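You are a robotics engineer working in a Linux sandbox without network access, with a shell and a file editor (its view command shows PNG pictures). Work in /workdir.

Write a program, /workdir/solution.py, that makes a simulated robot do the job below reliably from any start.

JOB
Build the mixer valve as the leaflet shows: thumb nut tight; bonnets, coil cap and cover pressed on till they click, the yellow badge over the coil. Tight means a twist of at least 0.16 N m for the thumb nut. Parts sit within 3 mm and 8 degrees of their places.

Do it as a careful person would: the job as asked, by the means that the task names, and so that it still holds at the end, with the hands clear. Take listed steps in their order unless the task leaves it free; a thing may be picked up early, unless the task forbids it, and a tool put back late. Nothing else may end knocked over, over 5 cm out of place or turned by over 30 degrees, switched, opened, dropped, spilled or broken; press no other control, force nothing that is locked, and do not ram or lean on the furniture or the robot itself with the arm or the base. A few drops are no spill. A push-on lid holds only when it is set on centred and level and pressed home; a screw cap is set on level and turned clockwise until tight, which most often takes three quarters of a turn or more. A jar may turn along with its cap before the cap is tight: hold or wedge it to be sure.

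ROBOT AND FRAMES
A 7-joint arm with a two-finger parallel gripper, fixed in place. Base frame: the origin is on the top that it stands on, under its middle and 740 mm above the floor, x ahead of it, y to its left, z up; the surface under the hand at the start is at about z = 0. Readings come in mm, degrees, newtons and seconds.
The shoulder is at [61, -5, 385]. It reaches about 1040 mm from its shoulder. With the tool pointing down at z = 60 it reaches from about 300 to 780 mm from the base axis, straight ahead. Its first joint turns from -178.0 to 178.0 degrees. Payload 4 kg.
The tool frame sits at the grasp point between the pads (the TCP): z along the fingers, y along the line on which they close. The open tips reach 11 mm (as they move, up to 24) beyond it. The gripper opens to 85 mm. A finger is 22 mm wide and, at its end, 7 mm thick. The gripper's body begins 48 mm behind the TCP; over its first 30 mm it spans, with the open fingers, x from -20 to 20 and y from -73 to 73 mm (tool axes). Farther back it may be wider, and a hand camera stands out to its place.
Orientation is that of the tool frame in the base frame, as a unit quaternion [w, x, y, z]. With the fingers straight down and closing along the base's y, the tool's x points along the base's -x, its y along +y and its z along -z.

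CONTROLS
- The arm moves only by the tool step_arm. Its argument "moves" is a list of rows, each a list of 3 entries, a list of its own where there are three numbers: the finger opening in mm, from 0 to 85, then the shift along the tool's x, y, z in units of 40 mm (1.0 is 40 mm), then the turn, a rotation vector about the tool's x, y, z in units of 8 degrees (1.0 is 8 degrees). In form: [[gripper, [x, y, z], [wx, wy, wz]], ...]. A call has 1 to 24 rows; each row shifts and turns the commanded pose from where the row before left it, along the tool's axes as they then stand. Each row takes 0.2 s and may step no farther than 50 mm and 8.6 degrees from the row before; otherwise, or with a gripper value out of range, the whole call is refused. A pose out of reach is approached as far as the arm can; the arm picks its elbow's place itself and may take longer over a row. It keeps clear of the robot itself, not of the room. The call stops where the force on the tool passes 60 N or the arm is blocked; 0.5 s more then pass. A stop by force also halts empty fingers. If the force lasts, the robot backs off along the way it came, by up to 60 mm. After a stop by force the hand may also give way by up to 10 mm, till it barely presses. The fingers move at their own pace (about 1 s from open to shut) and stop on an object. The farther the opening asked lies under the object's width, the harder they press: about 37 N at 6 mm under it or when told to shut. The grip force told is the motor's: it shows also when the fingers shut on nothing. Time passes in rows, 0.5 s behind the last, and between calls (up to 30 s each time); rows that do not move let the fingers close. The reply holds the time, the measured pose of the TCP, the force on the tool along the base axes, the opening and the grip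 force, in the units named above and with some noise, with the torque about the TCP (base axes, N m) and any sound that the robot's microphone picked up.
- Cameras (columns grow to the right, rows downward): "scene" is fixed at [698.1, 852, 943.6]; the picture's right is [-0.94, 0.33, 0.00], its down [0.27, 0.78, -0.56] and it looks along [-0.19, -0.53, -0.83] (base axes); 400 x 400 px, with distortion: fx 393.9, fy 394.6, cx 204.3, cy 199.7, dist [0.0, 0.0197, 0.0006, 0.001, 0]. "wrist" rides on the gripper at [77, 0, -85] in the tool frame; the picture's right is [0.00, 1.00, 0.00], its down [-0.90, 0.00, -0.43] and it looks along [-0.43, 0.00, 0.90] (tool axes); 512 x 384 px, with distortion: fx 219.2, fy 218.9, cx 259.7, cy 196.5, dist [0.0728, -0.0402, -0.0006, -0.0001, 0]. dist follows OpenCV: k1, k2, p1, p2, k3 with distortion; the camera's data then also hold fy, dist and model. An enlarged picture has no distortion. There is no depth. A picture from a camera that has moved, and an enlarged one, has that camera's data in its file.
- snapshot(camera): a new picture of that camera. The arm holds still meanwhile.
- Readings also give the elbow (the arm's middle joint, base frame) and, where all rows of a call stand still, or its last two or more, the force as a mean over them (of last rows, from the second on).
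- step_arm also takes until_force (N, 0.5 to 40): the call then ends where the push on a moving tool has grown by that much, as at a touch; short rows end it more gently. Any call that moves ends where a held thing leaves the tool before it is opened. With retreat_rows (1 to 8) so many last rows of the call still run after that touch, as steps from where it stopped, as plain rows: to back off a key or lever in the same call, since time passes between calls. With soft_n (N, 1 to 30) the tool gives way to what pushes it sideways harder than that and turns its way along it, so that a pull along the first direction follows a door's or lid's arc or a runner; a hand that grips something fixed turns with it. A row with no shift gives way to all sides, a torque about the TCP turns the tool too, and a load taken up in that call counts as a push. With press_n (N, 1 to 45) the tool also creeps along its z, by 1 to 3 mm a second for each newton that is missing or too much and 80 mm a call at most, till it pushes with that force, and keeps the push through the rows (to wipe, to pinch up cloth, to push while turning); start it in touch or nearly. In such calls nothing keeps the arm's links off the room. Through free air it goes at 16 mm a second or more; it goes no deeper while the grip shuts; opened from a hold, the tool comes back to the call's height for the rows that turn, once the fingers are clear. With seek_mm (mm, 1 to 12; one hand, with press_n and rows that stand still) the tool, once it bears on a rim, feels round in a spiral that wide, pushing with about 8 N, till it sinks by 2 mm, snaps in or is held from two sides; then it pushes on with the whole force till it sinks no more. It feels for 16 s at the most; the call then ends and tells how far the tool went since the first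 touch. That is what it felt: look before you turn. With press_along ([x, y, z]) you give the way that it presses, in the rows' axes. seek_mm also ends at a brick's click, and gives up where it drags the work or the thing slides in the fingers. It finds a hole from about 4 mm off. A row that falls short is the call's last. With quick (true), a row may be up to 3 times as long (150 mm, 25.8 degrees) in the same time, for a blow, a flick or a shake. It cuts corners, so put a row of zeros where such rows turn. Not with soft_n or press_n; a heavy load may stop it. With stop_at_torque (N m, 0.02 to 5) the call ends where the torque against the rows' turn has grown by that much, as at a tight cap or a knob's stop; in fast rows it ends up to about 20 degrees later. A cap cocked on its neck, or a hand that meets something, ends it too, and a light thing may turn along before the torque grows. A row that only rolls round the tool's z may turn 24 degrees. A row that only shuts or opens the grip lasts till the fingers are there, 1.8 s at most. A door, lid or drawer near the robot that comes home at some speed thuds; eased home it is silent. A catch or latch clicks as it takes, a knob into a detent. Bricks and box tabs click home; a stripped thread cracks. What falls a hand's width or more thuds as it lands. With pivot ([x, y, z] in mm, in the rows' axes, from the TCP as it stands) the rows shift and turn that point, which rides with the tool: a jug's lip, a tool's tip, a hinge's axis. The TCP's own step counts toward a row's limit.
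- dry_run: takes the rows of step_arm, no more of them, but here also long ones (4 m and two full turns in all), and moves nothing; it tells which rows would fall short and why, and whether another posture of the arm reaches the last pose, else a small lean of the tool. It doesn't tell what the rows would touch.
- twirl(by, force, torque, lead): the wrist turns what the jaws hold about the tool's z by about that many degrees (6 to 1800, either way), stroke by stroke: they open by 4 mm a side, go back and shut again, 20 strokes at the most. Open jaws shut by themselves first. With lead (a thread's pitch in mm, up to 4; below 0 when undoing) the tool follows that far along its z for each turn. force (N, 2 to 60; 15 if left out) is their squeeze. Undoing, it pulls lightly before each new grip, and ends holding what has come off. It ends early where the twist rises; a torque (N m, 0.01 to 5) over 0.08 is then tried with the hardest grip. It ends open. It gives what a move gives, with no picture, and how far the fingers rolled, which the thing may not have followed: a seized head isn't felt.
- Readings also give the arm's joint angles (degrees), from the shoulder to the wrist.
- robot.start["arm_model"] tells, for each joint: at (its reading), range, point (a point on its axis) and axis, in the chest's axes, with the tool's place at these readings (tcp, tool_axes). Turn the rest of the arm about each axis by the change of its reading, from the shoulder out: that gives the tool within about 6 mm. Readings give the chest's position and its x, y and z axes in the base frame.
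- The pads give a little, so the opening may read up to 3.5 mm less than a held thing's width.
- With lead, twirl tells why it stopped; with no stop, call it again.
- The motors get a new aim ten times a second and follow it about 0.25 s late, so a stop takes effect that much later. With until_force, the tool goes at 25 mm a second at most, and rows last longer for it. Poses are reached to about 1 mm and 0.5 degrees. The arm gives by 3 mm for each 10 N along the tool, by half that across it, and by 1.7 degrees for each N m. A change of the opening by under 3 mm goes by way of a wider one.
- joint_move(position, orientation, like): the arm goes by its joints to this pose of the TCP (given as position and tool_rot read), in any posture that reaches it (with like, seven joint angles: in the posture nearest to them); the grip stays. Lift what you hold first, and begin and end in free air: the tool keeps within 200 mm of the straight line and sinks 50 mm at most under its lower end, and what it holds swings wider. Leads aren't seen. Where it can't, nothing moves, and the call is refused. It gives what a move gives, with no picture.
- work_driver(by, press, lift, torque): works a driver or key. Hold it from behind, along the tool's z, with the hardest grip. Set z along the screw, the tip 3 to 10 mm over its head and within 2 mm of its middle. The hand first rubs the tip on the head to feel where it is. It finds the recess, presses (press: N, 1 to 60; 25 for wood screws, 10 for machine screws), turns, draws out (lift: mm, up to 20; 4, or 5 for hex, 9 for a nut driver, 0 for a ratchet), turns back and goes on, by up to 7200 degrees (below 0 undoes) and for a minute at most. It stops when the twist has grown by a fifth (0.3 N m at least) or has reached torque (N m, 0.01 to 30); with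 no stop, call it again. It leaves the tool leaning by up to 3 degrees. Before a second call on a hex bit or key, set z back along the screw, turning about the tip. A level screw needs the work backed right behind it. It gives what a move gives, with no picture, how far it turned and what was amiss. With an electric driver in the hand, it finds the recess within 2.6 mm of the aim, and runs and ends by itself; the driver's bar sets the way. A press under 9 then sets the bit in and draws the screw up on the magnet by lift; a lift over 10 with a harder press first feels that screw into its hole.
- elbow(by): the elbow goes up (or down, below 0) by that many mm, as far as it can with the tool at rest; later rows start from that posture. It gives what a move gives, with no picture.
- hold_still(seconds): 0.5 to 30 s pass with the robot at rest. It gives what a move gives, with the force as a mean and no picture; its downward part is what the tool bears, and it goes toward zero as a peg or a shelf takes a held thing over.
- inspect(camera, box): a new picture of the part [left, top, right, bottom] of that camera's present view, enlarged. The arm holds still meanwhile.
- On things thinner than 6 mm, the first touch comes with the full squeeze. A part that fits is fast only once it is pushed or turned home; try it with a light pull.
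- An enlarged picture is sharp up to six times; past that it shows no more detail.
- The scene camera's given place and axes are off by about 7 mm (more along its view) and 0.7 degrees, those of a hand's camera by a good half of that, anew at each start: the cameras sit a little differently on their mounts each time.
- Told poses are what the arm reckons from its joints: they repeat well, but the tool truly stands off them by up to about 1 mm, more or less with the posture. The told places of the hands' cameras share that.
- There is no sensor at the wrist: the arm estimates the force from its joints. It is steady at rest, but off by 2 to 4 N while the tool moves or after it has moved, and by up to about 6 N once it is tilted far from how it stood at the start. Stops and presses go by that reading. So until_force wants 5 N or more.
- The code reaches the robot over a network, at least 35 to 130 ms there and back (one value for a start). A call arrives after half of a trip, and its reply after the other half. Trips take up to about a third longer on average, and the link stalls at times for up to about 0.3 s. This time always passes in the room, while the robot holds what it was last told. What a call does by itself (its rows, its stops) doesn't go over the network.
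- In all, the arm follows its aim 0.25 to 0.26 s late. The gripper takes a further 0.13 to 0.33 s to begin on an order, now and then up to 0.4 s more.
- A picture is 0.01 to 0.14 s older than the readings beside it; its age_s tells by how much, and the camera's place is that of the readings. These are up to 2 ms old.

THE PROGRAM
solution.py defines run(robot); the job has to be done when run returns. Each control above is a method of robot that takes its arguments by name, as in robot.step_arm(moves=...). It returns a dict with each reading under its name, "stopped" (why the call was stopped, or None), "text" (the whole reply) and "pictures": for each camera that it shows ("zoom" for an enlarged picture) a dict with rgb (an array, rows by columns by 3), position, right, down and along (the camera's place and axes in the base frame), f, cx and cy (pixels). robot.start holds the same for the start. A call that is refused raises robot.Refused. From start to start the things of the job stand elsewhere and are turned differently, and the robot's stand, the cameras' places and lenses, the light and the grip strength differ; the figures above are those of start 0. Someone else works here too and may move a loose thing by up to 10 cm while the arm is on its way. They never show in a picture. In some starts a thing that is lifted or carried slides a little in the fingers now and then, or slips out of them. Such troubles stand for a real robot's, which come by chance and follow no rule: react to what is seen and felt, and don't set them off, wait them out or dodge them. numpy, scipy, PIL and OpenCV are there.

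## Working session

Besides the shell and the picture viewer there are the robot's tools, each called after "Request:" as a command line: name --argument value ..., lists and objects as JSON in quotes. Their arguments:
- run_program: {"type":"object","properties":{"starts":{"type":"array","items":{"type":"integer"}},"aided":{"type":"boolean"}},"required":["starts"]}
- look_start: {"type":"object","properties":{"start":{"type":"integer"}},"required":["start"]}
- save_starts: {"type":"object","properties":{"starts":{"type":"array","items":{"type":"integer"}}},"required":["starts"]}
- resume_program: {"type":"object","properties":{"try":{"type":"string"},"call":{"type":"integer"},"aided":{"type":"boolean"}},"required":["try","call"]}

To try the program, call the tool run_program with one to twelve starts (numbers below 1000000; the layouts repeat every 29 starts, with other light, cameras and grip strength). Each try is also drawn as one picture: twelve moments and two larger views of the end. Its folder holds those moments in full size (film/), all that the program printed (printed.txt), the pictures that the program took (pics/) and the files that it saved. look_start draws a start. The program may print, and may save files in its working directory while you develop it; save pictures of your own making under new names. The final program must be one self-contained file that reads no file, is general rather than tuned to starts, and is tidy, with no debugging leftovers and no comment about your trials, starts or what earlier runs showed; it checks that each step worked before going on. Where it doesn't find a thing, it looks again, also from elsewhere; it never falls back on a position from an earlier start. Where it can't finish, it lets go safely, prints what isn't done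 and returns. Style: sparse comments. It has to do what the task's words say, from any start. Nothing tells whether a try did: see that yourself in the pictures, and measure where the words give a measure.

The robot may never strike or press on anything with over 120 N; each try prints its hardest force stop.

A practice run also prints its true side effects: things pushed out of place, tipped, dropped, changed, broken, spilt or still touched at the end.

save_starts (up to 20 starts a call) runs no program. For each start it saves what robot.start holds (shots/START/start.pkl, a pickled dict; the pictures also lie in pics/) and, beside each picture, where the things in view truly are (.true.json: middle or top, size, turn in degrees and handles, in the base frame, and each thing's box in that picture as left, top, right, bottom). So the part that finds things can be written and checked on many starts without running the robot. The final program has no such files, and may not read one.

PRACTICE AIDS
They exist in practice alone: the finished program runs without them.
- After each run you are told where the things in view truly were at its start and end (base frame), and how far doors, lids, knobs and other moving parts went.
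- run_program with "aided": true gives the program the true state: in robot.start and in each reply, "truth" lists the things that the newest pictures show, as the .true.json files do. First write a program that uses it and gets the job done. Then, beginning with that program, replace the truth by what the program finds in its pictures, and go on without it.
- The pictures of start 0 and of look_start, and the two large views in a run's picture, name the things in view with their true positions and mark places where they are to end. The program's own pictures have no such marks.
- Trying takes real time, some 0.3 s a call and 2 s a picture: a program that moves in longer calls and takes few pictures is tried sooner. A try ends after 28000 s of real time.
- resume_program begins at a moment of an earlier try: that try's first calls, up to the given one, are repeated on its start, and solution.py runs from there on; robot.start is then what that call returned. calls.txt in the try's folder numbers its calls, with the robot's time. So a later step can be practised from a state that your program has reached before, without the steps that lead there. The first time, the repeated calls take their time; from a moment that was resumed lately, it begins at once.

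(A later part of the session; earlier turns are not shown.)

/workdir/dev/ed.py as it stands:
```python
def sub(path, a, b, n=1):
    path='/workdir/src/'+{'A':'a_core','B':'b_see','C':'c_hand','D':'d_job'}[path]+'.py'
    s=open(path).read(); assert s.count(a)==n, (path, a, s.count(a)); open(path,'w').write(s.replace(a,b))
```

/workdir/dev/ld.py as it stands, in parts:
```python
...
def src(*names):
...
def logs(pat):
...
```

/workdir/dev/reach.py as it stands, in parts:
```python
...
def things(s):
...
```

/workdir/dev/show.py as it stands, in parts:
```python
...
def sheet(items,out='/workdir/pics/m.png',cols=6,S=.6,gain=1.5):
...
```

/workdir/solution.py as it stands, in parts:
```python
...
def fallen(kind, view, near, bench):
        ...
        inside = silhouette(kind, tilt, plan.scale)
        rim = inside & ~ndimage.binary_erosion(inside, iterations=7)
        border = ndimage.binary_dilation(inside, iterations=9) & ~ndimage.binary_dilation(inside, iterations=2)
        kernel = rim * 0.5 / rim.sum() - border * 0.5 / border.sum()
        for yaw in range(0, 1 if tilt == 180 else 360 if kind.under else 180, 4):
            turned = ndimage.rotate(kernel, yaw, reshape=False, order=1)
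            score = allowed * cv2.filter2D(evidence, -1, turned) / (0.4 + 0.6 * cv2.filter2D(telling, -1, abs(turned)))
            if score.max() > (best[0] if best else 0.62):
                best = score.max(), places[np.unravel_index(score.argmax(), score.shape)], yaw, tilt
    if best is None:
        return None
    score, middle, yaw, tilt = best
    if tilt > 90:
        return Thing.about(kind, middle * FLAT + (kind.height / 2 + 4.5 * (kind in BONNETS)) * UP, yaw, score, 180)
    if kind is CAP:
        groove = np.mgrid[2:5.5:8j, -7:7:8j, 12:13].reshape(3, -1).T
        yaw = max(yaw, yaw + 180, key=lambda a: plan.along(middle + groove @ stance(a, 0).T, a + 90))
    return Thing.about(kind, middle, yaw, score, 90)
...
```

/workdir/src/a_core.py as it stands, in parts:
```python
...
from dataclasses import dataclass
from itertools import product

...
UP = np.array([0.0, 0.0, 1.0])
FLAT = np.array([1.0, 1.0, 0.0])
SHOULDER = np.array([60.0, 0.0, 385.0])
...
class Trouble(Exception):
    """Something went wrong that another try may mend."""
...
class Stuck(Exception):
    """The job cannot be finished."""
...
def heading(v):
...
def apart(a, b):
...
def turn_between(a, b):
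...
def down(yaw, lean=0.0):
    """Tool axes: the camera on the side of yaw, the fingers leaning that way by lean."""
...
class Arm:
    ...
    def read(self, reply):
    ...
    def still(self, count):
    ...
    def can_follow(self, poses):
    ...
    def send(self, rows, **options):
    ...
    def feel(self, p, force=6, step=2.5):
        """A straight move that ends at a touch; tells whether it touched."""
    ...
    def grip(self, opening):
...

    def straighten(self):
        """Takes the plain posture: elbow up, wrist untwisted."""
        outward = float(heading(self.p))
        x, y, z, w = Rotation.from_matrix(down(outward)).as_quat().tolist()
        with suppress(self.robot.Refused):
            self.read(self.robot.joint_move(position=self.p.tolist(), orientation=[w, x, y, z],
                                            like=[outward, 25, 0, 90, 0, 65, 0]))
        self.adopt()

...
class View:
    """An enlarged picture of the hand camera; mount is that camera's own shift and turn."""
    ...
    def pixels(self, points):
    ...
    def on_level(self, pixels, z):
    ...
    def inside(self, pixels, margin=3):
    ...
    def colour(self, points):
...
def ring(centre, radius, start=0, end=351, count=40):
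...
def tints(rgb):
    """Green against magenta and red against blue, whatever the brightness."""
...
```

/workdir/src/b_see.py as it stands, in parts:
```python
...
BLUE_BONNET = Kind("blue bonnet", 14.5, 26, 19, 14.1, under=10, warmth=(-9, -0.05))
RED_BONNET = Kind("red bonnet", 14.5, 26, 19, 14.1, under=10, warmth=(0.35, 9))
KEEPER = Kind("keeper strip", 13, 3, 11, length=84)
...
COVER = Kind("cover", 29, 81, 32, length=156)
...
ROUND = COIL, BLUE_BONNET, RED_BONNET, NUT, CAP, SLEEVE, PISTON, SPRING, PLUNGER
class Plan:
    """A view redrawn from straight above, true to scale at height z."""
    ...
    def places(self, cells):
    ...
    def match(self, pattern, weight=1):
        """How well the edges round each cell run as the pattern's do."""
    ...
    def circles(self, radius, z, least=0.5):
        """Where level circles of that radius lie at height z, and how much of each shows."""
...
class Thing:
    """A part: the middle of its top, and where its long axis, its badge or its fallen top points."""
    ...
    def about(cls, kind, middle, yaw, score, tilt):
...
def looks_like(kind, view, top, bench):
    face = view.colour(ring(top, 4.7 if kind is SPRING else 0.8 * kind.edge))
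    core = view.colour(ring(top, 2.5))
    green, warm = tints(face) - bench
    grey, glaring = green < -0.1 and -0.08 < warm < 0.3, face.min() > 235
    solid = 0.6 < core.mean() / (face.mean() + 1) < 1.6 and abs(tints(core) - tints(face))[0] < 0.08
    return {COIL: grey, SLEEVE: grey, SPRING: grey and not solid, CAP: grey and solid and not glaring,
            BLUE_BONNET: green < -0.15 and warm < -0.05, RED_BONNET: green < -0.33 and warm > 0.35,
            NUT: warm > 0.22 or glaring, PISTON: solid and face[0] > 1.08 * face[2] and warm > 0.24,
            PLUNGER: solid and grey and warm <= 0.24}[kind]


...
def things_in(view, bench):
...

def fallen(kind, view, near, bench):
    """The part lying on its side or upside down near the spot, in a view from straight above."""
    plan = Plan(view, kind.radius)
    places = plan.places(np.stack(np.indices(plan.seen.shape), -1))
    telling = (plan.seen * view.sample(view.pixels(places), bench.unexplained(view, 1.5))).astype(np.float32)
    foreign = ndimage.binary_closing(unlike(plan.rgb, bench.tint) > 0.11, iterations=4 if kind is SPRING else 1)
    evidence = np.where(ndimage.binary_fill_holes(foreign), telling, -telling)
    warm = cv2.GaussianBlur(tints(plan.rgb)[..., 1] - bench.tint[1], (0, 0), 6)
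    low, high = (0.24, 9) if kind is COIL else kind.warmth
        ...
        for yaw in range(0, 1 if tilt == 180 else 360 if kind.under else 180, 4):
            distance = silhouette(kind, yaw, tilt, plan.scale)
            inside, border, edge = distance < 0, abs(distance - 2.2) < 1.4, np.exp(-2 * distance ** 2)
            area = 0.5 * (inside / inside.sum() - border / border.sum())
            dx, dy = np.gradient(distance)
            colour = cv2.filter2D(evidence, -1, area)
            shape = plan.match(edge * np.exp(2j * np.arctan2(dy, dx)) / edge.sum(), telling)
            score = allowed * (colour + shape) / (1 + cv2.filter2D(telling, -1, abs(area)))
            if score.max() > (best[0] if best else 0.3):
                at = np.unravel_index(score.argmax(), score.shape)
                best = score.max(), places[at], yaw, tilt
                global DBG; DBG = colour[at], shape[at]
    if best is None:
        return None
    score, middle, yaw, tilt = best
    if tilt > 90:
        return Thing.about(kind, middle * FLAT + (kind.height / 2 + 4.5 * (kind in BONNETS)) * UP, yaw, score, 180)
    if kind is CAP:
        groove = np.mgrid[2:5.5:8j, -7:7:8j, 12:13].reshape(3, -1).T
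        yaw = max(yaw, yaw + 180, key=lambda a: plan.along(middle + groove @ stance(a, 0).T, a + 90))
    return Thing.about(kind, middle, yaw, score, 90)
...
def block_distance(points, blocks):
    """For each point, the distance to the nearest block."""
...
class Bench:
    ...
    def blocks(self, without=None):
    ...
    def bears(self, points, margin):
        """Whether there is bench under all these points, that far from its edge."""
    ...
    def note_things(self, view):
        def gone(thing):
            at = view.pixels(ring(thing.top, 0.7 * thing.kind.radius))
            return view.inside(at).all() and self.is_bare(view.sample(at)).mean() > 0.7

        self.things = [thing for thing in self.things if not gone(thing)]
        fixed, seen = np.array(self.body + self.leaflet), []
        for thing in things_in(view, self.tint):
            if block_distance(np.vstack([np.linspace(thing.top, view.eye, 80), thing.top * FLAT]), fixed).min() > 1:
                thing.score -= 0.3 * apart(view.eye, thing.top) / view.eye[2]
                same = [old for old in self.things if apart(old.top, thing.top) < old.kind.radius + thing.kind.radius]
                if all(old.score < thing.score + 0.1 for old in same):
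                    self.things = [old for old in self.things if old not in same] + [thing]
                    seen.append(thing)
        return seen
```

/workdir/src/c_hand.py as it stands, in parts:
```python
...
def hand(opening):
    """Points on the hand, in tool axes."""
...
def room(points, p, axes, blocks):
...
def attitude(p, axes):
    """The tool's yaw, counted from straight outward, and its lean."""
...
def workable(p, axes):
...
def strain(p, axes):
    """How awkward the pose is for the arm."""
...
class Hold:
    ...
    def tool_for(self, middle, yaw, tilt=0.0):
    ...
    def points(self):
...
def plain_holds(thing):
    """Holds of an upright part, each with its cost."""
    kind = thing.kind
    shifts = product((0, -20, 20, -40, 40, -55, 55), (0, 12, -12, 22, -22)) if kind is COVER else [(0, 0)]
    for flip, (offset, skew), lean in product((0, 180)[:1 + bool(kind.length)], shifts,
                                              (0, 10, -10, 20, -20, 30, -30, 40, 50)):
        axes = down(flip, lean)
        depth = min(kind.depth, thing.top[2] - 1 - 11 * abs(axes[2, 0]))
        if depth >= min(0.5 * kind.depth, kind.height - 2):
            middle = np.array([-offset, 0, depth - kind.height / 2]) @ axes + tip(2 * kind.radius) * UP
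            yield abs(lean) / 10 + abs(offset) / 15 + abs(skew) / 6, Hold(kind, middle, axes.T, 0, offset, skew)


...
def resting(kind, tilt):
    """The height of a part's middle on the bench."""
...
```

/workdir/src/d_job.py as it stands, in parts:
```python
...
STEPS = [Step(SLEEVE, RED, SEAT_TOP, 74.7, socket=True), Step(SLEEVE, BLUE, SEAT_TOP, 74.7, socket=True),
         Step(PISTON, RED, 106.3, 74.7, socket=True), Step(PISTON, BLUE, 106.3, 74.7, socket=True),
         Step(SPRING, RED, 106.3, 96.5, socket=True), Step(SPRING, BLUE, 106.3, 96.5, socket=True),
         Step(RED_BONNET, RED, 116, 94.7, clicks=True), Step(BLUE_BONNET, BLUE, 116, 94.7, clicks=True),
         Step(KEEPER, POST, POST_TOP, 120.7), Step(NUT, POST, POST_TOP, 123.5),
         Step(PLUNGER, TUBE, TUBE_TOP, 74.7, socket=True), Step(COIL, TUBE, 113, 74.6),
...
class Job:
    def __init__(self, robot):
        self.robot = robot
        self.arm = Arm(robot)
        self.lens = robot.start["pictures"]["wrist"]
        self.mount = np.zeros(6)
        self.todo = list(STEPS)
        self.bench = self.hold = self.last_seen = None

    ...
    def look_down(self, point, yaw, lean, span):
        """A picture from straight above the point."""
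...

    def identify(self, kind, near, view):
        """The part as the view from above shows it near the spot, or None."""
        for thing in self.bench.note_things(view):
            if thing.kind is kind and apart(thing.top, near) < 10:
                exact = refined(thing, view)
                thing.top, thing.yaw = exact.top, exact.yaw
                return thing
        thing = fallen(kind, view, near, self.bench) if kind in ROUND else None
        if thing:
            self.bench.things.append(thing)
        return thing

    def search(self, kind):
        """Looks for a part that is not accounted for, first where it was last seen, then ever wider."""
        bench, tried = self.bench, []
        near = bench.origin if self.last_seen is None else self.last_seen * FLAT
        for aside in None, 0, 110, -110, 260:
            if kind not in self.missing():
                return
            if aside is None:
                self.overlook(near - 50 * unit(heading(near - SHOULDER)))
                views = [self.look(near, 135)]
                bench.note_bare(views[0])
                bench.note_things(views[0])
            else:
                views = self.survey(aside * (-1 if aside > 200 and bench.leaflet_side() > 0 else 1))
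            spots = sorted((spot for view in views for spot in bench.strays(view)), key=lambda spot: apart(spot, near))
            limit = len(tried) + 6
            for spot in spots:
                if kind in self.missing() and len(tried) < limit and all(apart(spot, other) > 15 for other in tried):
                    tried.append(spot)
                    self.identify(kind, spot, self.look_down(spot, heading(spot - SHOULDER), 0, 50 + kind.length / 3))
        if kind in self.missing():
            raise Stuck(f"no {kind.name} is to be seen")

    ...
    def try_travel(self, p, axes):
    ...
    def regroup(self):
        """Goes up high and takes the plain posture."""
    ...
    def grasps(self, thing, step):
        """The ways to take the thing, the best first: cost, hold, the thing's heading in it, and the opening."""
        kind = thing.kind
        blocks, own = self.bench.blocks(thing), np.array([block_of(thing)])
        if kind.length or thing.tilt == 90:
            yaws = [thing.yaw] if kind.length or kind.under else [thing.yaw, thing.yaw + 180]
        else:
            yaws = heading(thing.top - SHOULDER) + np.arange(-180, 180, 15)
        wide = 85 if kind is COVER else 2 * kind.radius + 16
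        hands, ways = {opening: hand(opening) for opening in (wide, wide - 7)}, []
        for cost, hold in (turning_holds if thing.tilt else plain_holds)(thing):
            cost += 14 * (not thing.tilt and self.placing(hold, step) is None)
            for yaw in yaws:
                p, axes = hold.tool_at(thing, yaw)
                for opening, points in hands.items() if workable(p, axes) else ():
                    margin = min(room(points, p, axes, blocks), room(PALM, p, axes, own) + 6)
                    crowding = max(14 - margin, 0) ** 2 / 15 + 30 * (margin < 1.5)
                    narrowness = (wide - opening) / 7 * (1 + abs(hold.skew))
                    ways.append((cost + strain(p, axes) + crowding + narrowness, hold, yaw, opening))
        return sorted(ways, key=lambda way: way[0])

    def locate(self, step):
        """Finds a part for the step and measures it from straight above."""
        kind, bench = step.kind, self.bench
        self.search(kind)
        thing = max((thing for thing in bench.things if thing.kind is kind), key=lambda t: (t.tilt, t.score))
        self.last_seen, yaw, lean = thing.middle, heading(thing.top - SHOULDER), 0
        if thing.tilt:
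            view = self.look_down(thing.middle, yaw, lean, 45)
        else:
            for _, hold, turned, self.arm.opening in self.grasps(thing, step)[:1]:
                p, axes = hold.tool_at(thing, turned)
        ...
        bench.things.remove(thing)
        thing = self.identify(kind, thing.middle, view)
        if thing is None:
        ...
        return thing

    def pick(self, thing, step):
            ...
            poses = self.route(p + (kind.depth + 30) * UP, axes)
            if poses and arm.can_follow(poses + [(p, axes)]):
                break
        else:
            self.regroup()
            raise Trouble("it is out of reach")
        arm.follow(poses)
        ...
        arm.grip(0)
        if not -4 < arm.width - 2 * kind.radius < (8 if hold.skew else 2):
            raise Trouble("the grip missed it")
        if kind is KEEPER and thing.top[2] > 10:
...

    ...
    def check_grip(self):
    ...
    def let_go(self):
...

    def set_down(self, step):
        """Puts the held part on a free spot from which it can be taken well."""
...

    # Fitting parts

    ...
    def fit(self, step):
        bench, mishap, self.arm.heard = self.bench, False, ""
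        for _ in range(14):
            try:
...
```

```bash
cd /workdir/dev && python - <<'EOF'
from ed import sub
sub('C','''        depth = min(kind.depth, thing.top[2] - 1 - 11 * abs(axes[2, 0]))
''','''        knuckles = 50 * -axes[2, 2] - 19.5 * abs(axes[2, 0])
        depth = min(kind.depth, knuckles, thing.top[2] - 1 - 11 * abs(axes[2, 0]))
''')
sub('B','''                at = np.unravel_index(score.argmax(), score.shape)
                best = score.max(), places[at], yaw, tilt
                global DBG; DBG = colour[at], shape[at]
''','''                best = score.max(), places[np.unravel_index(score.argmax(), score.shape)], yaw, tilt
''')
sub('B','best[0] if best else 0.3)','best[0] if best else least)')
sub('B','def fallen(kind, view, near, bench):','def fallen(kind, view, near, bench, least):')
sub('D','''    def identify(self, kind, near, view):''','''    def identify(self, kind, near, view, least):''')
sub('D','''fallen(kind, view, near, self.bench)''','''fallen(kind, view, near, self.bench, least)''')
sub('D','''        bench, tried = self.bench, []
        near = bench.origin if self.last_seen is None else self.last_seen * FLAT
        for aside in None, 0, 110, -110, 260:
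''','''        bench, tried = self.bench, []
        near = bench.origin if self.last_seen is None else self.last_seen * FLAT
        for aside in None, 0, 110, -110, 260, None:
''')
sub('D','''            limit = len(tried) + 6
''','''            last_resort = aside is None and bool(tried)
            tried = [] if last_resort else tried
            limit = len(tried) + 6
''')
sub('D','''                    self.identify(kind, spot, self.look_down(spot, heading(spot - SHOULDER), 0, 50 + kind.length / 3))
''','''                    view = self.look_down(spot, heading(spot - SHOULDER), 0, 50 + kind.length / 3)
                    self.identify(kind, spot, view, 0.36 if last_resort else 0.5)
''')
sub('D','''self.identify(kind, thing.middle, view)''','''self.identify(kind, thing.middle, view, min(0.5, 0.8 * thing.score))''')
sub('D','''                    ways.append((cost + strain(p, axes) + crowding + narrowness, hold, yaw, opening))''','''                    failures = sum(np.linalg.norm(turn_between(axes, other)) < 8 for other in self.failed_grips)
                    ways.append((cost + strain(p, axes) + crowding + narrowness + 6 * failures, hold, yaw, opening))''')
sub('D','''        if not -4 < arm.width - 2 * kind.radius < (8 if hold.skew else 2):
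''','''        if not -4 < arm.width - 2 * kind.radius < (8 if hold.skew else 2.5):
            self.failed_grips.append(axes)
''')
sub('D','''        self.todo = list(STEPS)
''','''        self.todo, self.failed_grips = list(STEPS), []
''')
sub('D','''        bench, mishap, self.arm.heard = self.bench, False, ""
''','''        bench, mishap = self.bench, False
        self.arm.heard, self.failed_grips = "", []
''')
EOF
sed -i 's/np.array(T\[.centre.\]),bench)/np.array(T["centre"]),bench,.3)/; s/s\[.near.\],bench)/s["near"],bench,.3)/' t12.py
cat > top.py <<'EOF'


import random as _rnd
_done = set()
_put_on = Job.put_on
def _p(self, step):
    key = len(self.todo); hold = self.hold; arm = self.arm; bench = self.bench
    if key in _done or step.kind.name not in TOPPLE: return _put_on(self, step)
    _done.add(key); _rnd.seed(int(self.robot.start['position'][0] * 10) + key + SEED)
    tilt = _rnd.choice([-35, 60, 70]) if not hold.kind.length else _rnd.choice([0, 20, -20])
    pts = np.vstack([hand(min(2 * hold.kind.radius + 20, 85)), hold.points()]); blocks = bench.blocks()
    spots = list(bench.cells[::7, ::7][bench.inland[::7, ::7] > 110]); _rnd.shuffle(spots)
    for spot in spots:
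        if not 420 < apart(spot, SHOULDER) < 700: continue
        axes = down(heading(spot - SHOULDER) + _rnd.uniform(-60, 60), attitude(arm.p, arm.axes)[1] + tilt)
        p = spot + (_rnd.uniform(45, 100) + hold.kind.height / 2) * UP - axes @ hold.middle
        if workable(p, axes) and room(pts, p - 40 * UP, axes, blocks) > 30 and self.try_travel(p, axes):
            arm.grip(min(2 * hold.kind.radius + 14, 85)); arm.send(arm.still(4)); arm.grip(0)
            print('TOPPLE', step.kind.name, tilt, p)
            raise Trouble('toppled')
    return _put_on(self, step)
Job.put_on = _p
SEED, TOPPLE = 0, [k.name for k in ROUND + (KEEPER,)]
EOF
cd .. && ./mk dev/dbg.py dev/top.py && echo ok
```

```text
ok
```

Request:
run_program --starts '[35,40,47,50]' --aided true

```text
start 35: the program ran to its end; ended at 1843 s after 2277 calls; force stops 0; side effects: none; picture: runs/019_start35/film.png
truly, at the start (base frame, mm): ceramic sleeve middle [472.0, 258.0, 16.0], turned -111.0 degrees; flow piston middle [400.0, 100.0, 11.0], turned -123.0 degrees; piston spring middle [375.0, 209.0, 10.0], turned -165.0 degrees; ceramic sleeve middle [429.0, 157.0, 16.0], turned -108.0 degrees; flow piston middle [454.0, 195.0, 11.0], turned -144.0 degrees; piston spring middle [420.0, -30.0, 10.0], turned -130.0 degrees; keeper strip middle [711.0, 306.0, 16.0], turned -158.0 degrees; solenoid plunger middle [574.0, 382.0, 19.0], turned -114.0 degrees; copper coil middle [597.0, 463.0, 14.0], turned -119.0 degrees; blue bonnet middle [279.0, 103.0, 16.0], turned -144.0 degrees; red bonnet middle [340.0, -11.0, 16.0], turned -99.0 degrees; thumb nut middle [596.0, 302.0, 8.0], turned -150.0 degrees; coil cap middle [764.0, 482.0, 8.0], turned -155.0 degrees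; valve cover middle [865.0, 428.0, 41.0], turned -117.0 degrees; keeper rest middle [711.0, 306.0, 7.0], turned -158.0 degrees
truly, at the end (base frame, mm): valve cover middle [576.0, 202.0, 107.0], turned -135.0 degrees; leaflet middle [702.0, -18.0, 133.0], turned -148.0 degrees; keeper rest middle [711.0, 306.0, 7.0], turned -158.0 degrees
TOPPLE sleeve 60 [483.  327.5  95.6]
sleeve: toppled
TOPPLE sleeve -35 [446.3 332.2 110.8]
sleeve: toppled
TOPPLE piston 70 [362.9 296.  102. ]
piston: toppled
TOPPLE spring 60 [378.6 326.  115.2]
spring: toppled
TOPPLE red bonnet -35 [365.9 330.9  89. ]
red bonnet: toppled
TOPPLE blue bonnet 70 [457.1 397.4 102.5]
blue bonnet: toppled
TOPPLE keeper strip 0 [385.2 316.8  79.2]
keeper strip: toppled
TOPPLE thumb nut 60 [439.1 411.  105.1]
thumb nut: toppled
TOPPLE plunger 70 [526.9 399.2  80.7]
plunger: toppled
plunger: it is not where it was
TOPPLE coil 70 [338.7 319.3 101.2]
coil: toppled
TOPPLE coil cap 60 [399.8 381.3  69.3]
coil cap: toppled
The mixer valve is built.

start 40: the program ran to its end; ended at 802 s after 584 calls; force stops 0; side effects: none; picture: runs/019_start40/film.png
truly, at the start (base frame, mm): ceramic sleeve middle [527.0, -335.0, 16.0], turned -167.0 degrees; flow piston middle [358.0, -124.0, 11.0], turned -151.0 degrees; piston spring middle [288.0, -327.0, 10.0], turned 174.0 degrees; ceramic sleeve middle [416.0, -190.0, 16.0], turned -156.0 degrees; flow piston middle [418.0, -335.0, 11.0], turned 179.0 degrees; piston spring middle [268.0, -192.0, 10.0], turned 166.0 degrees; keeper strip middle [725.0, -275.0, 16.0], turned 174.0 degrees; solenoid plunger middle [799.0, -258.0, 19.0], turned 142.0 degrees; copper coil middle [709.0, -120.0, 14.0], turned 145.0 degrees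; blue bonnet middle [365.0, -307.0, 16.0], turned 170.0 degrees; red bonnet middle [214.0, -347.0, 16.0], turned -147.0 degrees; thumb nut middle [598.0, -74.0, 8.0], turned -149.0 degrees; coil cap middle [823.0, -124.0, 8.0], turned -142.0 degrees; valve cover middle [890.0, -370.0, 41.0], turned 148.0 degrees; leaflet middle [525.0, -492.0, 133.0], turned -176.0 degrees
truly, at the end (base frame, mm): 
TOPPLE sleeve -35 [486.7 -94.8  96.4]
sleeve: toppled
TOPPLE sleeve 70 [613.4 -64.5 101.7]
sleeve: toppled
TOPPLE piston 70 [487.9  11.9  81.6]
piston: toppled
TOPPLE piston -35 [544.8 -14.2 110.8]
piston: toppled
TOPPLE spring 70 [685.3 -21.9  79. ]
spring: toppled
TOPPLE spring 70 [590.2 -98.2 109.1]
spring: toppled
TOPPLE red bonnet 60 [740.2 -54.9 111.8]
red bonnet: toppled
red bonnet: it has moved
red bonnet: it has moved
red bonnet: it has moved
red bonnet: it has moved
red bonnet: it has moved
red bonnet: it has moved
Stopped: the red bonnet could not be fitted. Not done: red bonnet, blue bonnet, keeper strip, thumb nut, plung

start 47: the program ran to its end; ended at 1622 s after 1042 calls; force stops 0; side effects: none; picture: runs/019_start47/film.png
truly, at the start (base frame, mm): ceramic sleeve middle [462.0, 146.0, 16.0], turned -153.0 degrees; flow piston middle [407.0, 144.0, 11.0], turned -161.0 degrees; piston spring middle [308.0, 86.0, 10.0], turned -164.0 degrees; ceramic sleeve middle [330.0, -2.0, 16.0], turned 148.0 degrees; flow piston middle [313.0, 50.0, 11.0], turned 158.0 degrees; piston spring middle [366.0, -58.0, 10.0], turned 148.0 degrees; keeper strip middle [671.0, -47.0, 16.0], turned 150.0 degrees; solenoid plunger middle [663.0, 18.0, 19.0], turned 170.0 degrees; copper coil middle [764.0, 45.0, 14.0], turned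 164.0 degrees; blue bonnet middle [247.0, 162.0, 16.0], turned 160.0 degrees; red bonnet middle [200.0, -80.0, 16.0], turned -158.0 degrees; thumb nut middle [550.0, 80.0, 8.0], turned 158.0 degrees; coil cap middle [876.0, 32.0, 8.0], turned -147.0 degrees; valve cover middle [823.0, -143.0, 41.0], turned 151.0 degrees; leaflet middle [459.0, -313.0, 133.0], turned 174.0 degrees; keeper rest middle [671.0, -47.0, 7.0], turned 150.0 degrees
truly, at the end (base frame, mm): valve cover middle [500.0, -15.0, 107.0], turned -180.0 degrees; leaflet middle [459.0, -313.0, 133.0], turned 174.0 degrees; keeper rest middle [671.0, -47.0, 7.0], turned 150.0 degrees
TOPPLE sleeve 70 [714.9 144.7 122.5]
sleeve: toppled
sleeve: it is not where it was
TOPPLE sleeve -35 [492.5 191.5 115. ]
sleeve: toppled
piston: it has moved
TOPPLE piston 60 [712.9 179.1 104.8]
piston: toppled
TOPPLE piston 60 [462.2 241.2  83.6]
piston: toppled
TOPPLE spring 70 [725.2 168.5  90.3]
spring: toppled
TOPPLE spring 60 [433.1 213.7  88.7]
spring: toppled
TOPPLE red bonnet 60 [612.1 215.7  86.5]
red bonnet: toppled
TOPPLE blue bonnet -35 [439.  217.5 111.4]
blue bonnet: toppled
TOPPLE keeper strip 20 [504.6 153.5 100.3]
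keeper strip: toppled
TOPPLE thumb nut 70 [515.3 185.3 108.1]
thumb nut: toppled
TOPPLE plunger 60 [628.  173.1  97.8]
plunger: toppled
plunger: it is not where it was
plunger: it is not where it was
TOPPLE coil 60 [491.9 221.3 103.1]
coil: toppled
TOPPLE coil cap 60 [599.6 202.9 102.9]
coil cap: toppled
The mixer valve is built.

start 50: the program ran to its end; ended at 969 s after 1069 calls; force stops 0; side effects: none; picture: runs/019_start50/film.png
truly, at the start (base frame, mm): ceramic sleeve middle [431.0, 212.0, 16.0], turned -166.0 degrees; flow piston middle [564.0, 112.0, 11.0], turned -157.0 degrees; piston spring middle [340.0, 167.0, 10.0], turned -151.0 degrees; ceramic sleeve middle [511.0, 103.0, 16.0], turned -136.0 degrees; flow piston middle [366.0, 129.0, 11.0], turned -122.0 degrees; piston spring middle [387.0, 96.0, 10.0], turned -102.0 degrees; keeper strip middle [556.0, 303.0, 16.0], turned -129.0 degrees; solenoid plunger middle [643.0, 421.0, 19.0], turned -164.0 degrees; copper coil middle [589.0, 404.0, 14.0], turned -150.0 degrees; blue bonnet middle [321.0, 53.0, 16.0], turned -120.0 degrees; red bonnet middle [337.0, -20.0, 16.0], turned -146.0 degrees; thumb nut middle [701.0, 231.0, 8.0], turned -139.0 degrees; coil cap middle [721.0, 448.0, 8.0], turned -107.0 degrees; valve cover middle [882.0, 323.0, 41.0], turned -148.0 degrees
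truly, at the end (base frame, mm): ceramic sleeve middle [540.0, 165.0, 90.0], turned -165.0 degrees; piston spring middle [540.0, 165.0, 106.0], turned 7.0 degrees; keeper strip middle [556.0, 303.0, 16.0], turned -129.0 degrees; solenoid plunger middle [643.0, 421.0, 19.0], turned -164.0 degrees; copper coil middle [589.0, 404.0, 14.0], turned -150.0 degrees; blue bonnet middle [321.0, 53.0, 16.0], turned -120.0 degrees; red bonnet middle [385.0, 177.0, 15.0], turned -30.0 degrees; coil cap middle [721.0, 448.0, 8.0], turned -107.0 degrees; valve cover middle [882.0, 323.0, 41.0], turned -148.0 degrees; keeper rest middle [556.0, 303.0, 7.0], turned -129.0 degrees; leaflet middle [724.0, 0.0, 133.0], turned -151.0 degrees
TOPPLE sleeve -35 [418.6 304.  122.8]
sleeve: toppled
TOPPLE sleeve 60 [364.1 295.9  98. ]
sleeve: toppled
TOPPLE piston 60 [503.9 362.5 103.6]
piston: toppled
TOPPLE piston 70 [455.4 329.3  92.5]
piston: toppled
TOPPLE spring 70 [505.4 392.9 102.1]
spring: toppled
TOPPLE spring 60 [511.  363.4 122.8]
spring: toppled
TOPPLE red bonnet 70 [485.6 424.4  92.4]
red bonnet: toppled
red bonnet: it does not go on
red bonnet: it slipped out of the fingers
red bonnet: it is not where it was
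Stopped: the red bonnet could not be fitted. Not done: red bonnet, blue bonnet, keeper strip, thumb nut, plung
```

```bash
cd /workdir/runs && for s in 40 50; do echo == $s; grep "red bonnet" 019_start$s/out.txt | cut -c1-190 | head -22; done; cd ../dev; python - <<'EOF'
from ld import *
import show
I=[]
for n,L in logs('019_start[45]0'):
    idx=[i for i,l in enumerate(L) if l['tag'].startswith('red bonnet')][2:14]
    for i in idx:
        l=L[i]; T=[t for t in l['truth'] if t['name']=='red bonnet']
        I.append(('%d %s %s'%(i,l['tag'][10:],T and T[0].get('tilt')),l['pic']['rgb']))
show.sheet(I,cols=6,S=.6,gain=1.2)
EOF
```

```text
== 40
#488 p114 t682 identify red bonnet [ 214.1 -346.4   13. ]  0.5 -> <red bonnet [ 213.6 -346.5   13. ] yaw 0 tilt 0 s 0.98> | [ 182.7 -275.7  130.9] [-0. -0.] w 45.1   J 
#497 p116 t691 pick <red bonnet [ 213.6 -346.5   13. ] yaw 0 tilt 0 s 0.98> red bonnet ->  | [ 214.  -346.7   61.7] [-0.  0.] w 28.4 foot 30.7  J [102 -47 168 120  34  16 -29]
TOPPLE red bonnet 60 [740.2 -54.9 111.8]
red bonnet: toppled
#509 p116 t712 free_hand red bonnet ->  | [740.  -54.2 141.1] [-37.  60.] w 41.6  heard: thud J 
#516 p118 t724 identify red bonnet [687.9  29.5  13. ]  0.5 -> <red bonnet [685.5  26.5  13. ] yaw 0 tilt 0 s 0.74> | [610.7  26.6 130.4] [-0. -0.] w 45.1  heard: thud J 
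#520 p119 t726 pick <red bonnet [685.5  26.5  13. ] yaw 0 tilt 0 s 0.74> red bonnet -> EXC | [685.6  26.4  80.3] [ 0. -0.] w 45.1  heard: thud J [164 -68 142  65  41  60 -21]
red bonnet: it has moved
#522 p119 t729 free_hand red bonnet ->  | [685.6  25.9 110.3] [ 0. -0.] w 57.2  heard: thud J 
#528 p121 t738 identify red bonnet [687.2  29.5  13. ]  0.5 -> <red bonnet [685.5  26.5  13. ] yaw 0 tilt 0 s 0.73> | [610.   26.3 131.6] [-0. -0.] w 45.1  heard: thud J 
#532 p122 t741 pick <red bonnet [685.5  26.5  13. ] yaw 0 tilt 0 s 0.73> red bonnet -> EXC | [685.5  26.2  79.9] [ 0. -0.] w 45.1  heard: thud J [164 -68 142  65  41  59 -22]
red bonnet: it has moved
#534 p122 t744 free_hand red bonnet ->  | [685.6  26.3 110.5] [0. 0.] w 57.2  heard: thud J 
#540 p124 t752 identify red bonnet [687.6  29.6  13. ]  0.5 -> <red bonnet [685.9  26.4  13. ] yaw 0 tilt 0 s 0.74> | [610.1  25.8 130.9] [-0. -0.] w 45.1  heard: thud J 
#544 p125 t755 pick <red bonnet [685.9  26.4  13. ] yaw 0 tilt 0 s 0.74> red bonnet -> EXC | [686.5  26.6  80.7] [0. 0.] w 45.1  heard: thud J [164 -68 142  65  42  60 -22]
red bonnet: it has moved
#546 p125 t758 free_hand red bonnet ->  | [686.   26.  110.6] [0. 0.] w 57.2  heard: thud J 
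#552 p127 t766 identify red bonnet [686.9  29.5  13. ]  0.5 -> <red bonnet [685.6  26.6  13. ] yaw 0 tilt 0 s 0.73> | [610.1  26.3 130.7] [-0. -0.] w 45.1  heard: thud J 
#556 p128 t769 pick <red bonnet [685.6  26.6  13. ] yaw 0 tilt 0 s 0.73> red bonnet -> EXC | [685.5  26.8  80.4] [ 0. -0.] w 45.1  heard: thud J [164 -68 142  65  42  60 -22]
red bonnet: it has moved
#558 p128 t772 free_hand red bonnet ->  | [685.8  26.8 111. ] [0. 0.] w 57.2  heard: thud J 
#564 p130 t780 identify red bonnet [687.3  28.8  13. ]  0.5 -> <red bonnet [685.5  26.5  13. ] yaw 0 tilt 0 s 0.74> | [609.8  26.3 130.9] [-0.  0.] w 45.1  heard: thud J 
== 50
#748 p88 t660 identify red bonnet [337.4 -20.8  13. ]  0.5 -> <red bonnet [337.1 -21.1  13. ] yaw 0 tilt 0 s 0.98> | [278.6 -16.2 349.7] [-0.  4.] w 85.2   J 
#757 p90 t671 pick <red bonnet [337.1 -21.1  13. ] yaw 0 tilt 0 s 0.98> red bonnet ->  | [345.2 -21.8  60.2] [  0. -20.] w 28.8 foot 30.0  J [  4  50  13 117 -17  35  17]
TOPPLE red bonnet 70 [485.6 424.4  92.4]
red bonnet: toppled
#765 p90 t688 free_hand red bonnet ->  | [484.9 424.8 122.3] [-21.  50.] w 41.2   J 
#771 p92 t699 identify red bonnet [371.4 381.3  13. ]  0.5 -> <red bonnet [368.9 379.6  13. ] yaw 0 tilt 0 s 0.74> | [322.6 321.7 130.2] [0. 0.] w 45.2   J 
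#780 p94 t708 pick <red bonnet [368.9 379.6  13. ] yaw 0 tilt 0 s 0.74> red bonnet ->  | [369.2 379.8  61.1] [0. 0.] w 28.4 foot 29.7  J [  26   62  -42   97 -124  -45  135]
#789 p95 t738 put_on red bonnet -> EXC | [544.2 163.  142.3] [27. -0.] w 28.4 foot 110.9  J 
red bonnet: it does not go on
#795 p95 t750 set_down red bonnet ->  | [469.7  66.2  80.3] [-9. -0.] w 43.2   J [ -16   53  -37  112 -124  -36  120]
#795 p95 t750 free_hand red bonnet ->  | [469.7  66.2  80.3] [-9. -0.] w 43.2   J 
#798 p96 t752 identify red bonnet [469.7  65.8  13. ]  0.5 -> <red bonnet [473.5  64.2  17.5] yaw 4 tilt 180 s 0.69> | [394.   53.6 130.8] [-0.  0.] w 45.6   J 
#807 p97 t770 pick <red bonnet [473.5  64.2  17.5] yaw 4 tilt 180 s 0.69> red bonnet ->  | [461.8  72.8  54.1] [-46.  62.] w 28.8 foot 33.6  J [ 48  75  -5 126 -77 -70 -22]
#816 p97 t784 set_down red bonnet ->  | [390.1 184.   82.8] [ 30. -28.] w 43.6   J [43 55  9 94  4 57 21]
#819 p98 t787 identify red bonnet [385.7 177.8  14.5]  0.5 -> <red bonnet [378.1 172.8  14.5] yaw 240 tilt 90 s 0.77> | [317.6 142.4 119.1] [-1.  0.] w 43.6   J 
#827 p99 t800 pick <red bonnet [378.1 172.8  14.5] yaw 240 tilt 90 s 0.77> red bonnet ->  | [381.7 178.9  59.5] [ 31. -25.] w 28.4 foot 31.6  J [42 56  9 98  4 49 21]
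#832 p99 t808 set_down red bonnet ->  | [389.5 184.5  77.8] [ 31. -25.] w 43.6   J [42 54  8 97  4 52 21]
#835 p100 t812 identify red bonnet [385.7 177.8  14.5]  0.5 -> <red bonnet [386.5 178.   14.5] yaw 240 tilt 90 s 0.78> | [317.7 142.2 119.1] [-1. -0.] w 43.6   J 
#879 p101 t828 pick <red bonnet [386.5 178.   14.5] yaw 240 tilt 90 s 0.78> red bonnet ->  | [390.1 184.3  58.5] [ 31. -25.] w 28.4 foot 31.0  J [42 56  8 96  4 50 20]
#884 p101 t836 set_down red bonnet ->  | [389.7 184.1  77.8] [ 31. -25.] w 43.6   J [41 54  7 97  5 52 20]
#887 p102 t840 identify red bonnet [385.7 177.8  14.5]  0.5 -> <red bonnet [386.  178.2  14.5] yaw 240 tilt 90 s 0.78> | [317.6 142.6 119.5] [-1.  0.] w 43.6   J 
#931 p103 t856 pick <red bonnet [386.  178.2  14.5] yaw 240 tilt 90 s 0.78> red bonnet ->  | [389.  184.   58.4] [ 31. -25.] w 28.4 foot 30.9  J [41 56  7 97  5 50 19]
```

View /workdir/pics/m.png

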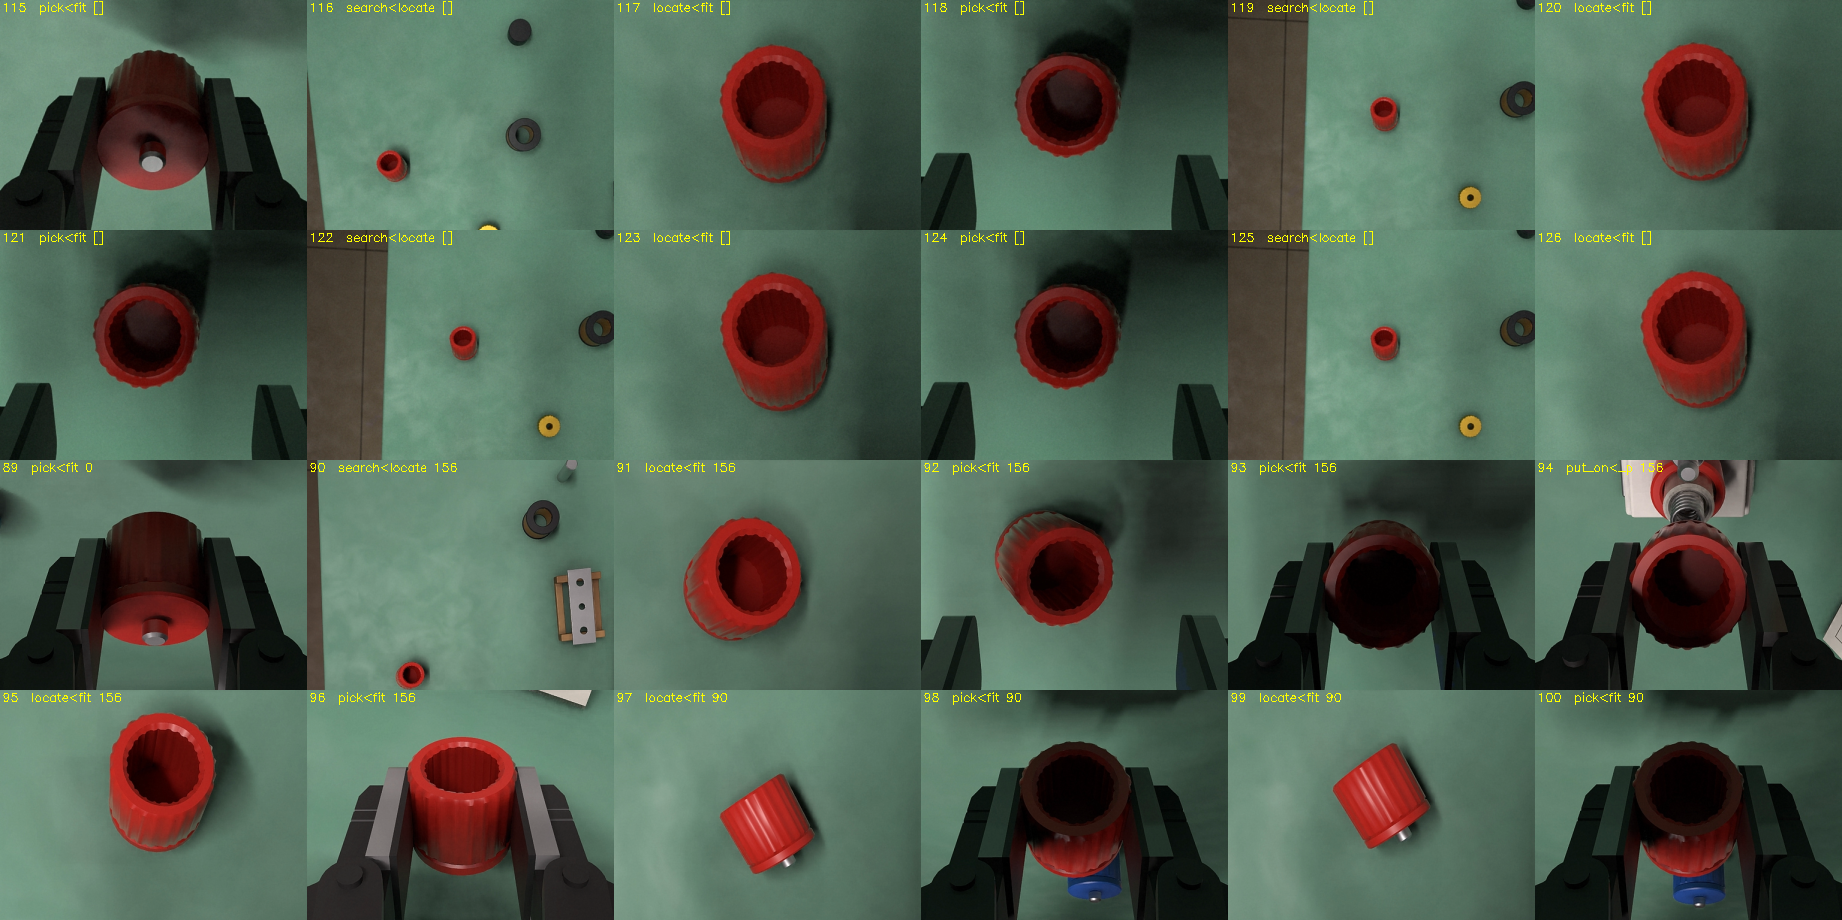

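```bash
cd /workdir/runs && cat > ../dev/gaps.py <<'EOF'
import sys,re
for f in sys.argv[1:]:
    prev=0; print('==',f)
    for l in open(f+'/out.txt'):
        m=re.match(r'#(\d+)',l)
        if m:
            n=int(m.group(1))
            if n-prev>24 and prev: print(n-prev,l.strip()[:180])
            prev=n
EOF
python ../dev/gaps.py 019_start35 019_start47 019_start40; grep -h "not where" -B3 019_start35/out.txt 019_start47/out.txt | cut -c1-170; for s in 35 47; do grep "identify.*tilt [91]" 019_start$s/out.txt | awk '{for(i=1;i<=NF;i++) if($i=="tilt") printf "%s%s:%s:%s ",$5,($6~/^[a-z]/?$6:""),$(i+1),$(i+3)}'; echo; done
```

```text
== 019_start35
137 #335 p49 t305 pick <piston [387.5 294.6   6. ] yaw 56 tilt 90 s 0.94> piston ->  | [383.7 289.8  58.8] [14. 25.] w 12.0 foot 25.1  J [175 -70 126 134 -47 -47  88]
28 #383 p51 t340 pick <piston [385.7 317.7   6. ] yaw 88 tilt 90 s 0.93> piston ->  | [385.  301.3  55.6] [45. 53.] w 11.5 foot 25.8  J [175 -69 166 126  73 -43  21]
943 #1326 p51 t515 set_down piston ->  | [460.3  25.7  69.8] [116. -37.] w 25.9   J [175 -69 132 124  99  81   6]
37 #1402 p60 t581 sink [577.2 201.   35.9] 96.9 -> True | [577.2 201.  132.8] [23.  0.] w 11.5 foot 96.9  J
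54 #1473 p65 t614 sink [539.1 162.9  33. ] 99.8 -> True | [538.8 163.  132.1] [26. -0.] w 11.5 foot 99.1  J
29 #1572 p73 t694 pick <spring [337.3 285.7   6. ] yaw 4 tilt 90 s 0.66> spring ->  | [318.5 284.5  55.5] [-44.  53.] w 12.0 foot 27.3 heard: thud J [ 79  71  -9 134 -68 -68 -24]
29 #2037 p162 t1562 regroup ->  | [442.4 175.2 370.3] [-3.  0.] w 85.2   J [20 17 -6 93  2 70 -4]
90 #2241 p197 t1772 pick <cover [864.4 426.6  40.5] yaw 64 tilt 0 s 0.90> cover ->  | [852.6 417.2 105.8] [14. 50.] w 58.0 foot 29.5  J [   8   86  -52   47 -110  -18  166]
== 019_start47
27 #454 p90 t638 pick <spring [377.6 234.1   6. ] yaw 164 tilt 90 s 0.66> spring ->  | [397.7 229.   53.2] [130.  62.] w 11.5 foot 26.9  J [174 -91 134  58  14  94 136]
41 #495 p90 t660 set_down spring ->  | [383.7 241.4  71.9] [-37. -28.] w 25.6   J [175 -73 124  91  41  68 -61]
== 019_start40
plunger: toppled
#1930 p141 t1394 free_hand plunger ->  | [527.  398.8 110.8] [-36.  70.] w 24.0   J 
#1938 p143 t1407 identify plunger [609.4 290.5  19. ]  0.5 ->  | [608.6 267.  115.6] [62. 30.] w 28.3   J 
plunger: it is not where it was
--
#101 p29 t150 put_on sleeve ->  | [450.  -14.9 164. ] [120.   0.] w 33.1   J 
#105 p30 t156 sits sleeve -> True | [371.7 -13.9 210.6] [3. 0.] w 33.1   J 
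#108 p31 t159 identify sleeve [463.  146.3  15.5]  0.5 ->  | [390.6 119.8 136.2] [-0. -0.] w 35.3   J 
sleeve: it is not where it was
--
plunger: toppled
#810 p142 t1295 free_hand plunger ->  | [627.9 173.1 127.8] [-56.  60.] w 23.9   J 
#814 p143 t1304 identify plunger [409.3  28.6  19. ]  0.5 ->  | [423.4   8.1 155.7] [124.  30.] w 28.1   J 
plunger: it is not where it was
#816 p143 t1307 free_hand plunger ->  | [422.7   8.7 185.7] [123.  30.] w 40.0   J 
#819 p144 t1312 identify plunger [581.1  24.9  19. ]  0.5 ->  | [539.3 -56.1 157. ] [ 69. -10.] w 28.1   J 
plunger: it is not where it was
sleeve:90:0.89> sleeve:90:0.89> sleeve:90:0.89> sleeve:90:0.90> piston:90:0.94> piston:90:0.94> piston:90:0.93> spring:90:0.66> spring:90:0.66> bluebonnet:90:0.77> bluebonnet:90:0.78> thumbnut:180:0.98> thumbnut:180:0.98> thumbnut:90:0.76> plunger:90:0.77> plunger:90:0.77> 
sleeve:90:0.87> sleeve:90:0.87> sleeve:90:0.89> sleeve:90:0.88> piston:90:0.93> piston:90:0.93> piston:90:0.92> piston:90:0.93> spring:90:0.64> spring:90:0.65> spring:90:0.66> spring:90:0.66> redbonnet:90:0.77> redbonnet:90:0.77> thumbnut:180:0.96> thumbnut:180:0.96> thumbnut:90:0.63> plunger:90:0.81> plunger:90:0.80> coilcap:180:0.95> coilcap:90:0.83> 
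```

```bash
cd /workdir/dev && python - <<'EOF'
from ed import sub
sub('B','''    solid = 0.6 <''','''    pin = -0.08 < (tints(view.colour(ring(top + 5 * UP, 1.5))) - bench)[1] < 0.35
    solid = 0.6 <''')
sub('B','''            BLUE_BONNET: green < -0.15 and warm < -0.05, RED_BONNET: green < -0.33 and warm > 0.35,''',
'''            BLUE_BONNET: pin and green < -0.15 and warm < -0.05, RED_BONNET: pin and green < -0.33 and warm > 0.35,''')
sub('B','''        fixed, seen = np.array(self.body + self.leaflet), []
        for thing in things_in(view, self.tint):
            if block_distance(np.vstack([np.linspace(thing.top, view.eye, 80), thing.top * FLAT]), fixed).min() > 1:
''','''        fixed, seen = np.array(self.body + self.leaflet), []
        for thing in things_in(view, self.tint):
            sight = np.vstack([np.linspace(thing.top, view.eye, 80), thing.top * FLAT])
            behind = view.on_level(view.pixels(thing.top[None]), 5)
            bolt_head = thing.kind.radius < 7 and block_distance(behind, fixed[:1])[0] < 0
            if block_distance(sight, fixed).min() > 1 and not bolt_head:
''')
sub('A','''    def straighten(self):''','''    def twisted(self):
        _, shoulder, upper_arm, _, forearm, _, _ = self.reply["joint angles"]
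        return shoulder < 0 or max(abs(upper_arm), abs(forearm)) > 75

    def straighten(self):''')
sub('D','''        kind, bench = step.kind, self.bench
        self.search(kind)
''','''        kind, bench = step.kind, self.bench
        if self.arm.twisted():
            self.regroup()
        self.search(kind)
''')
sub('D','''hands.items() if workable(p, axes) else ():''','''hands.items() if workable(p, axes) and workable(p + 45 * UP, axes) else ():''')
sub('D','''            if poses and arm.can_follow(poses + [(p, axes)]):
                break
''','''            if poses and arm.can_follow(poses + [(p, axes)]):
                break
            self.failed_grips.append(axes)
''')
s=open('/workdir/src/d_job.py').read()
a=s.index('    def set_down('); b=s.index('    # Fitting parts')
new='''    def free_spots(self, step):
        """Where the held part can be put down and taken well again, the handiest first."""
        arm, bench, hold = self.arm, self.bench, self.hold
        kind, blocks = hold.kind, bench.blocks()
        points = np.vstack([hand(min(2 * kind.radius + 20, 85)), hold.points()])
        here, ways = arm.p + arm.axes @ hold.middle, []
        spots = bench.cells[::7, ::7][bench.inland[::7, ::7] > 50] + resting(kind, hold.tilt) * UP
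        for yaw, spot in product(range(0, 360, 30), spots):
            if 360 < apart(spot, SHOULDER) < (760 if kind is COVER else 660):
                p, axes = hold.tool_for(spot, yaw, hold.tilt)
                if workable(p, axes) and workable(p + 45 * UP, axes):
                    ways.append((apart(spot, here) / 60 + strain(p, axes), spot, yaw, p, axes))
        for _, spot, yaw, p, axes in sorted(ways, key=lambda way: way[0]):
            thing = Thing.about(kind, spot, yaw, 1.5, hold.tilt)
            if (bench.bears(p + hold.points() @ axes.T, 25) and room(points, p, axes, blocks) > 22
                    and any(way[0] < 9 for way in self.grasps(thing, step))):
                yield thing, p, axes

    def set_down(self, step):
        for tries in 12, 60:
            for thing, p, axes in islice(self.free_spots(step), tries):
                if self.try_travel(p + 22 * UP, axes):
                    self.check_grip()
                    self.arm.feel(p - 6 * UP)
                    self.check_grip()
                    self.let_go()
                    self.bench.things.append(thing)
                    return
            self.regroup()
        raise Stuck(f"there is no room to put the {step.kind.name} down")

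'''
open('/workdir/src/d_job.py','w').write(s[:a]+new+s[b:])
sub('A','from itertools import product','from itertools import islice, product')
sub('D','for _ in range(14):','for _ in range(20):')
EOF
cat > t13.py <<'EOF'
from ld import *
globals().update(src('a_core','b_see','c_hand','d_job'))
from collections import defaultdict
R=defaultdict(list)
for n,L in logs(sys.argv[1]):
    for i,l in enumerate(L):
        if not l.get('body') or not l['truth']: continue
        view=None
        for t in l['truth']:
            if 'bonnet' in t['name'] and t['centre'][2]<20 and t.get('tilt',0)<5 and ('survey' in l['tag'] or 'bonnet locate' in l['tag']):
                view=view or View(l['pic'],l['mount']); k=RED_BONNET if 'red' in t['name'] else BLUE_BONNET
                top=np.array([*t['centre'][:2],26.])
                if not view.inside(view.pixels(ring(top,15))).all(): continue
                c=[p for p,s in Plan(view,25).circles(14.1,26,.68) if apart(p,top)<4]
                if not c: continue
                R[t['name'],'survey' in l['tag']].append((tints(view.colour(ring(c[0] + 5 * UP, 1.5))) - l['body'][2])[1])
for k,v in R.items(): print(k,len(v),np.sort(v)[[0,1,2,-3,-2,-1]])
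EOF
time python t13.py '01[489]*'
```

```text
('blue bonnet', True) 27 [-0.02 -0.01  0.01  0.14  0.14  0.19]
('red bonnet', True) 32 [0.04 0.05 0.06 0.22 0.23 0.23]
('red bonnet', False) 9 [0.12 0.13 0.13 0.15 0.16 0.16]
('blue bonnet', False) 8 [0.05 0.12 0.12 0.14 0.15 0.16]
real	0m9.945s
user	0m9.971s
sys	0m0.253s
```

```bash
cd /workdir/dev && python - <<'EOF'
from ed import sub
sub('B','pin = -0.08 < (tints(view.colour(ring(top + 5 * UP, 1.5))) - bench)[1] < 0.35','pin = -0.2 < (tints(view.colour(ring(top + 5 * UP, 1.5))) - bench)[1] < 0.45')
EOF
sed -i '$d' top.py && echo "SEED, TOPPLE = 0, [k.name for k in BONNETS + (KEEPER, NUT, CAP, COIL)]" >> top.py; cd .. && ./mk dev/dbg.py dev/top.py
```

```text
(no output)
```

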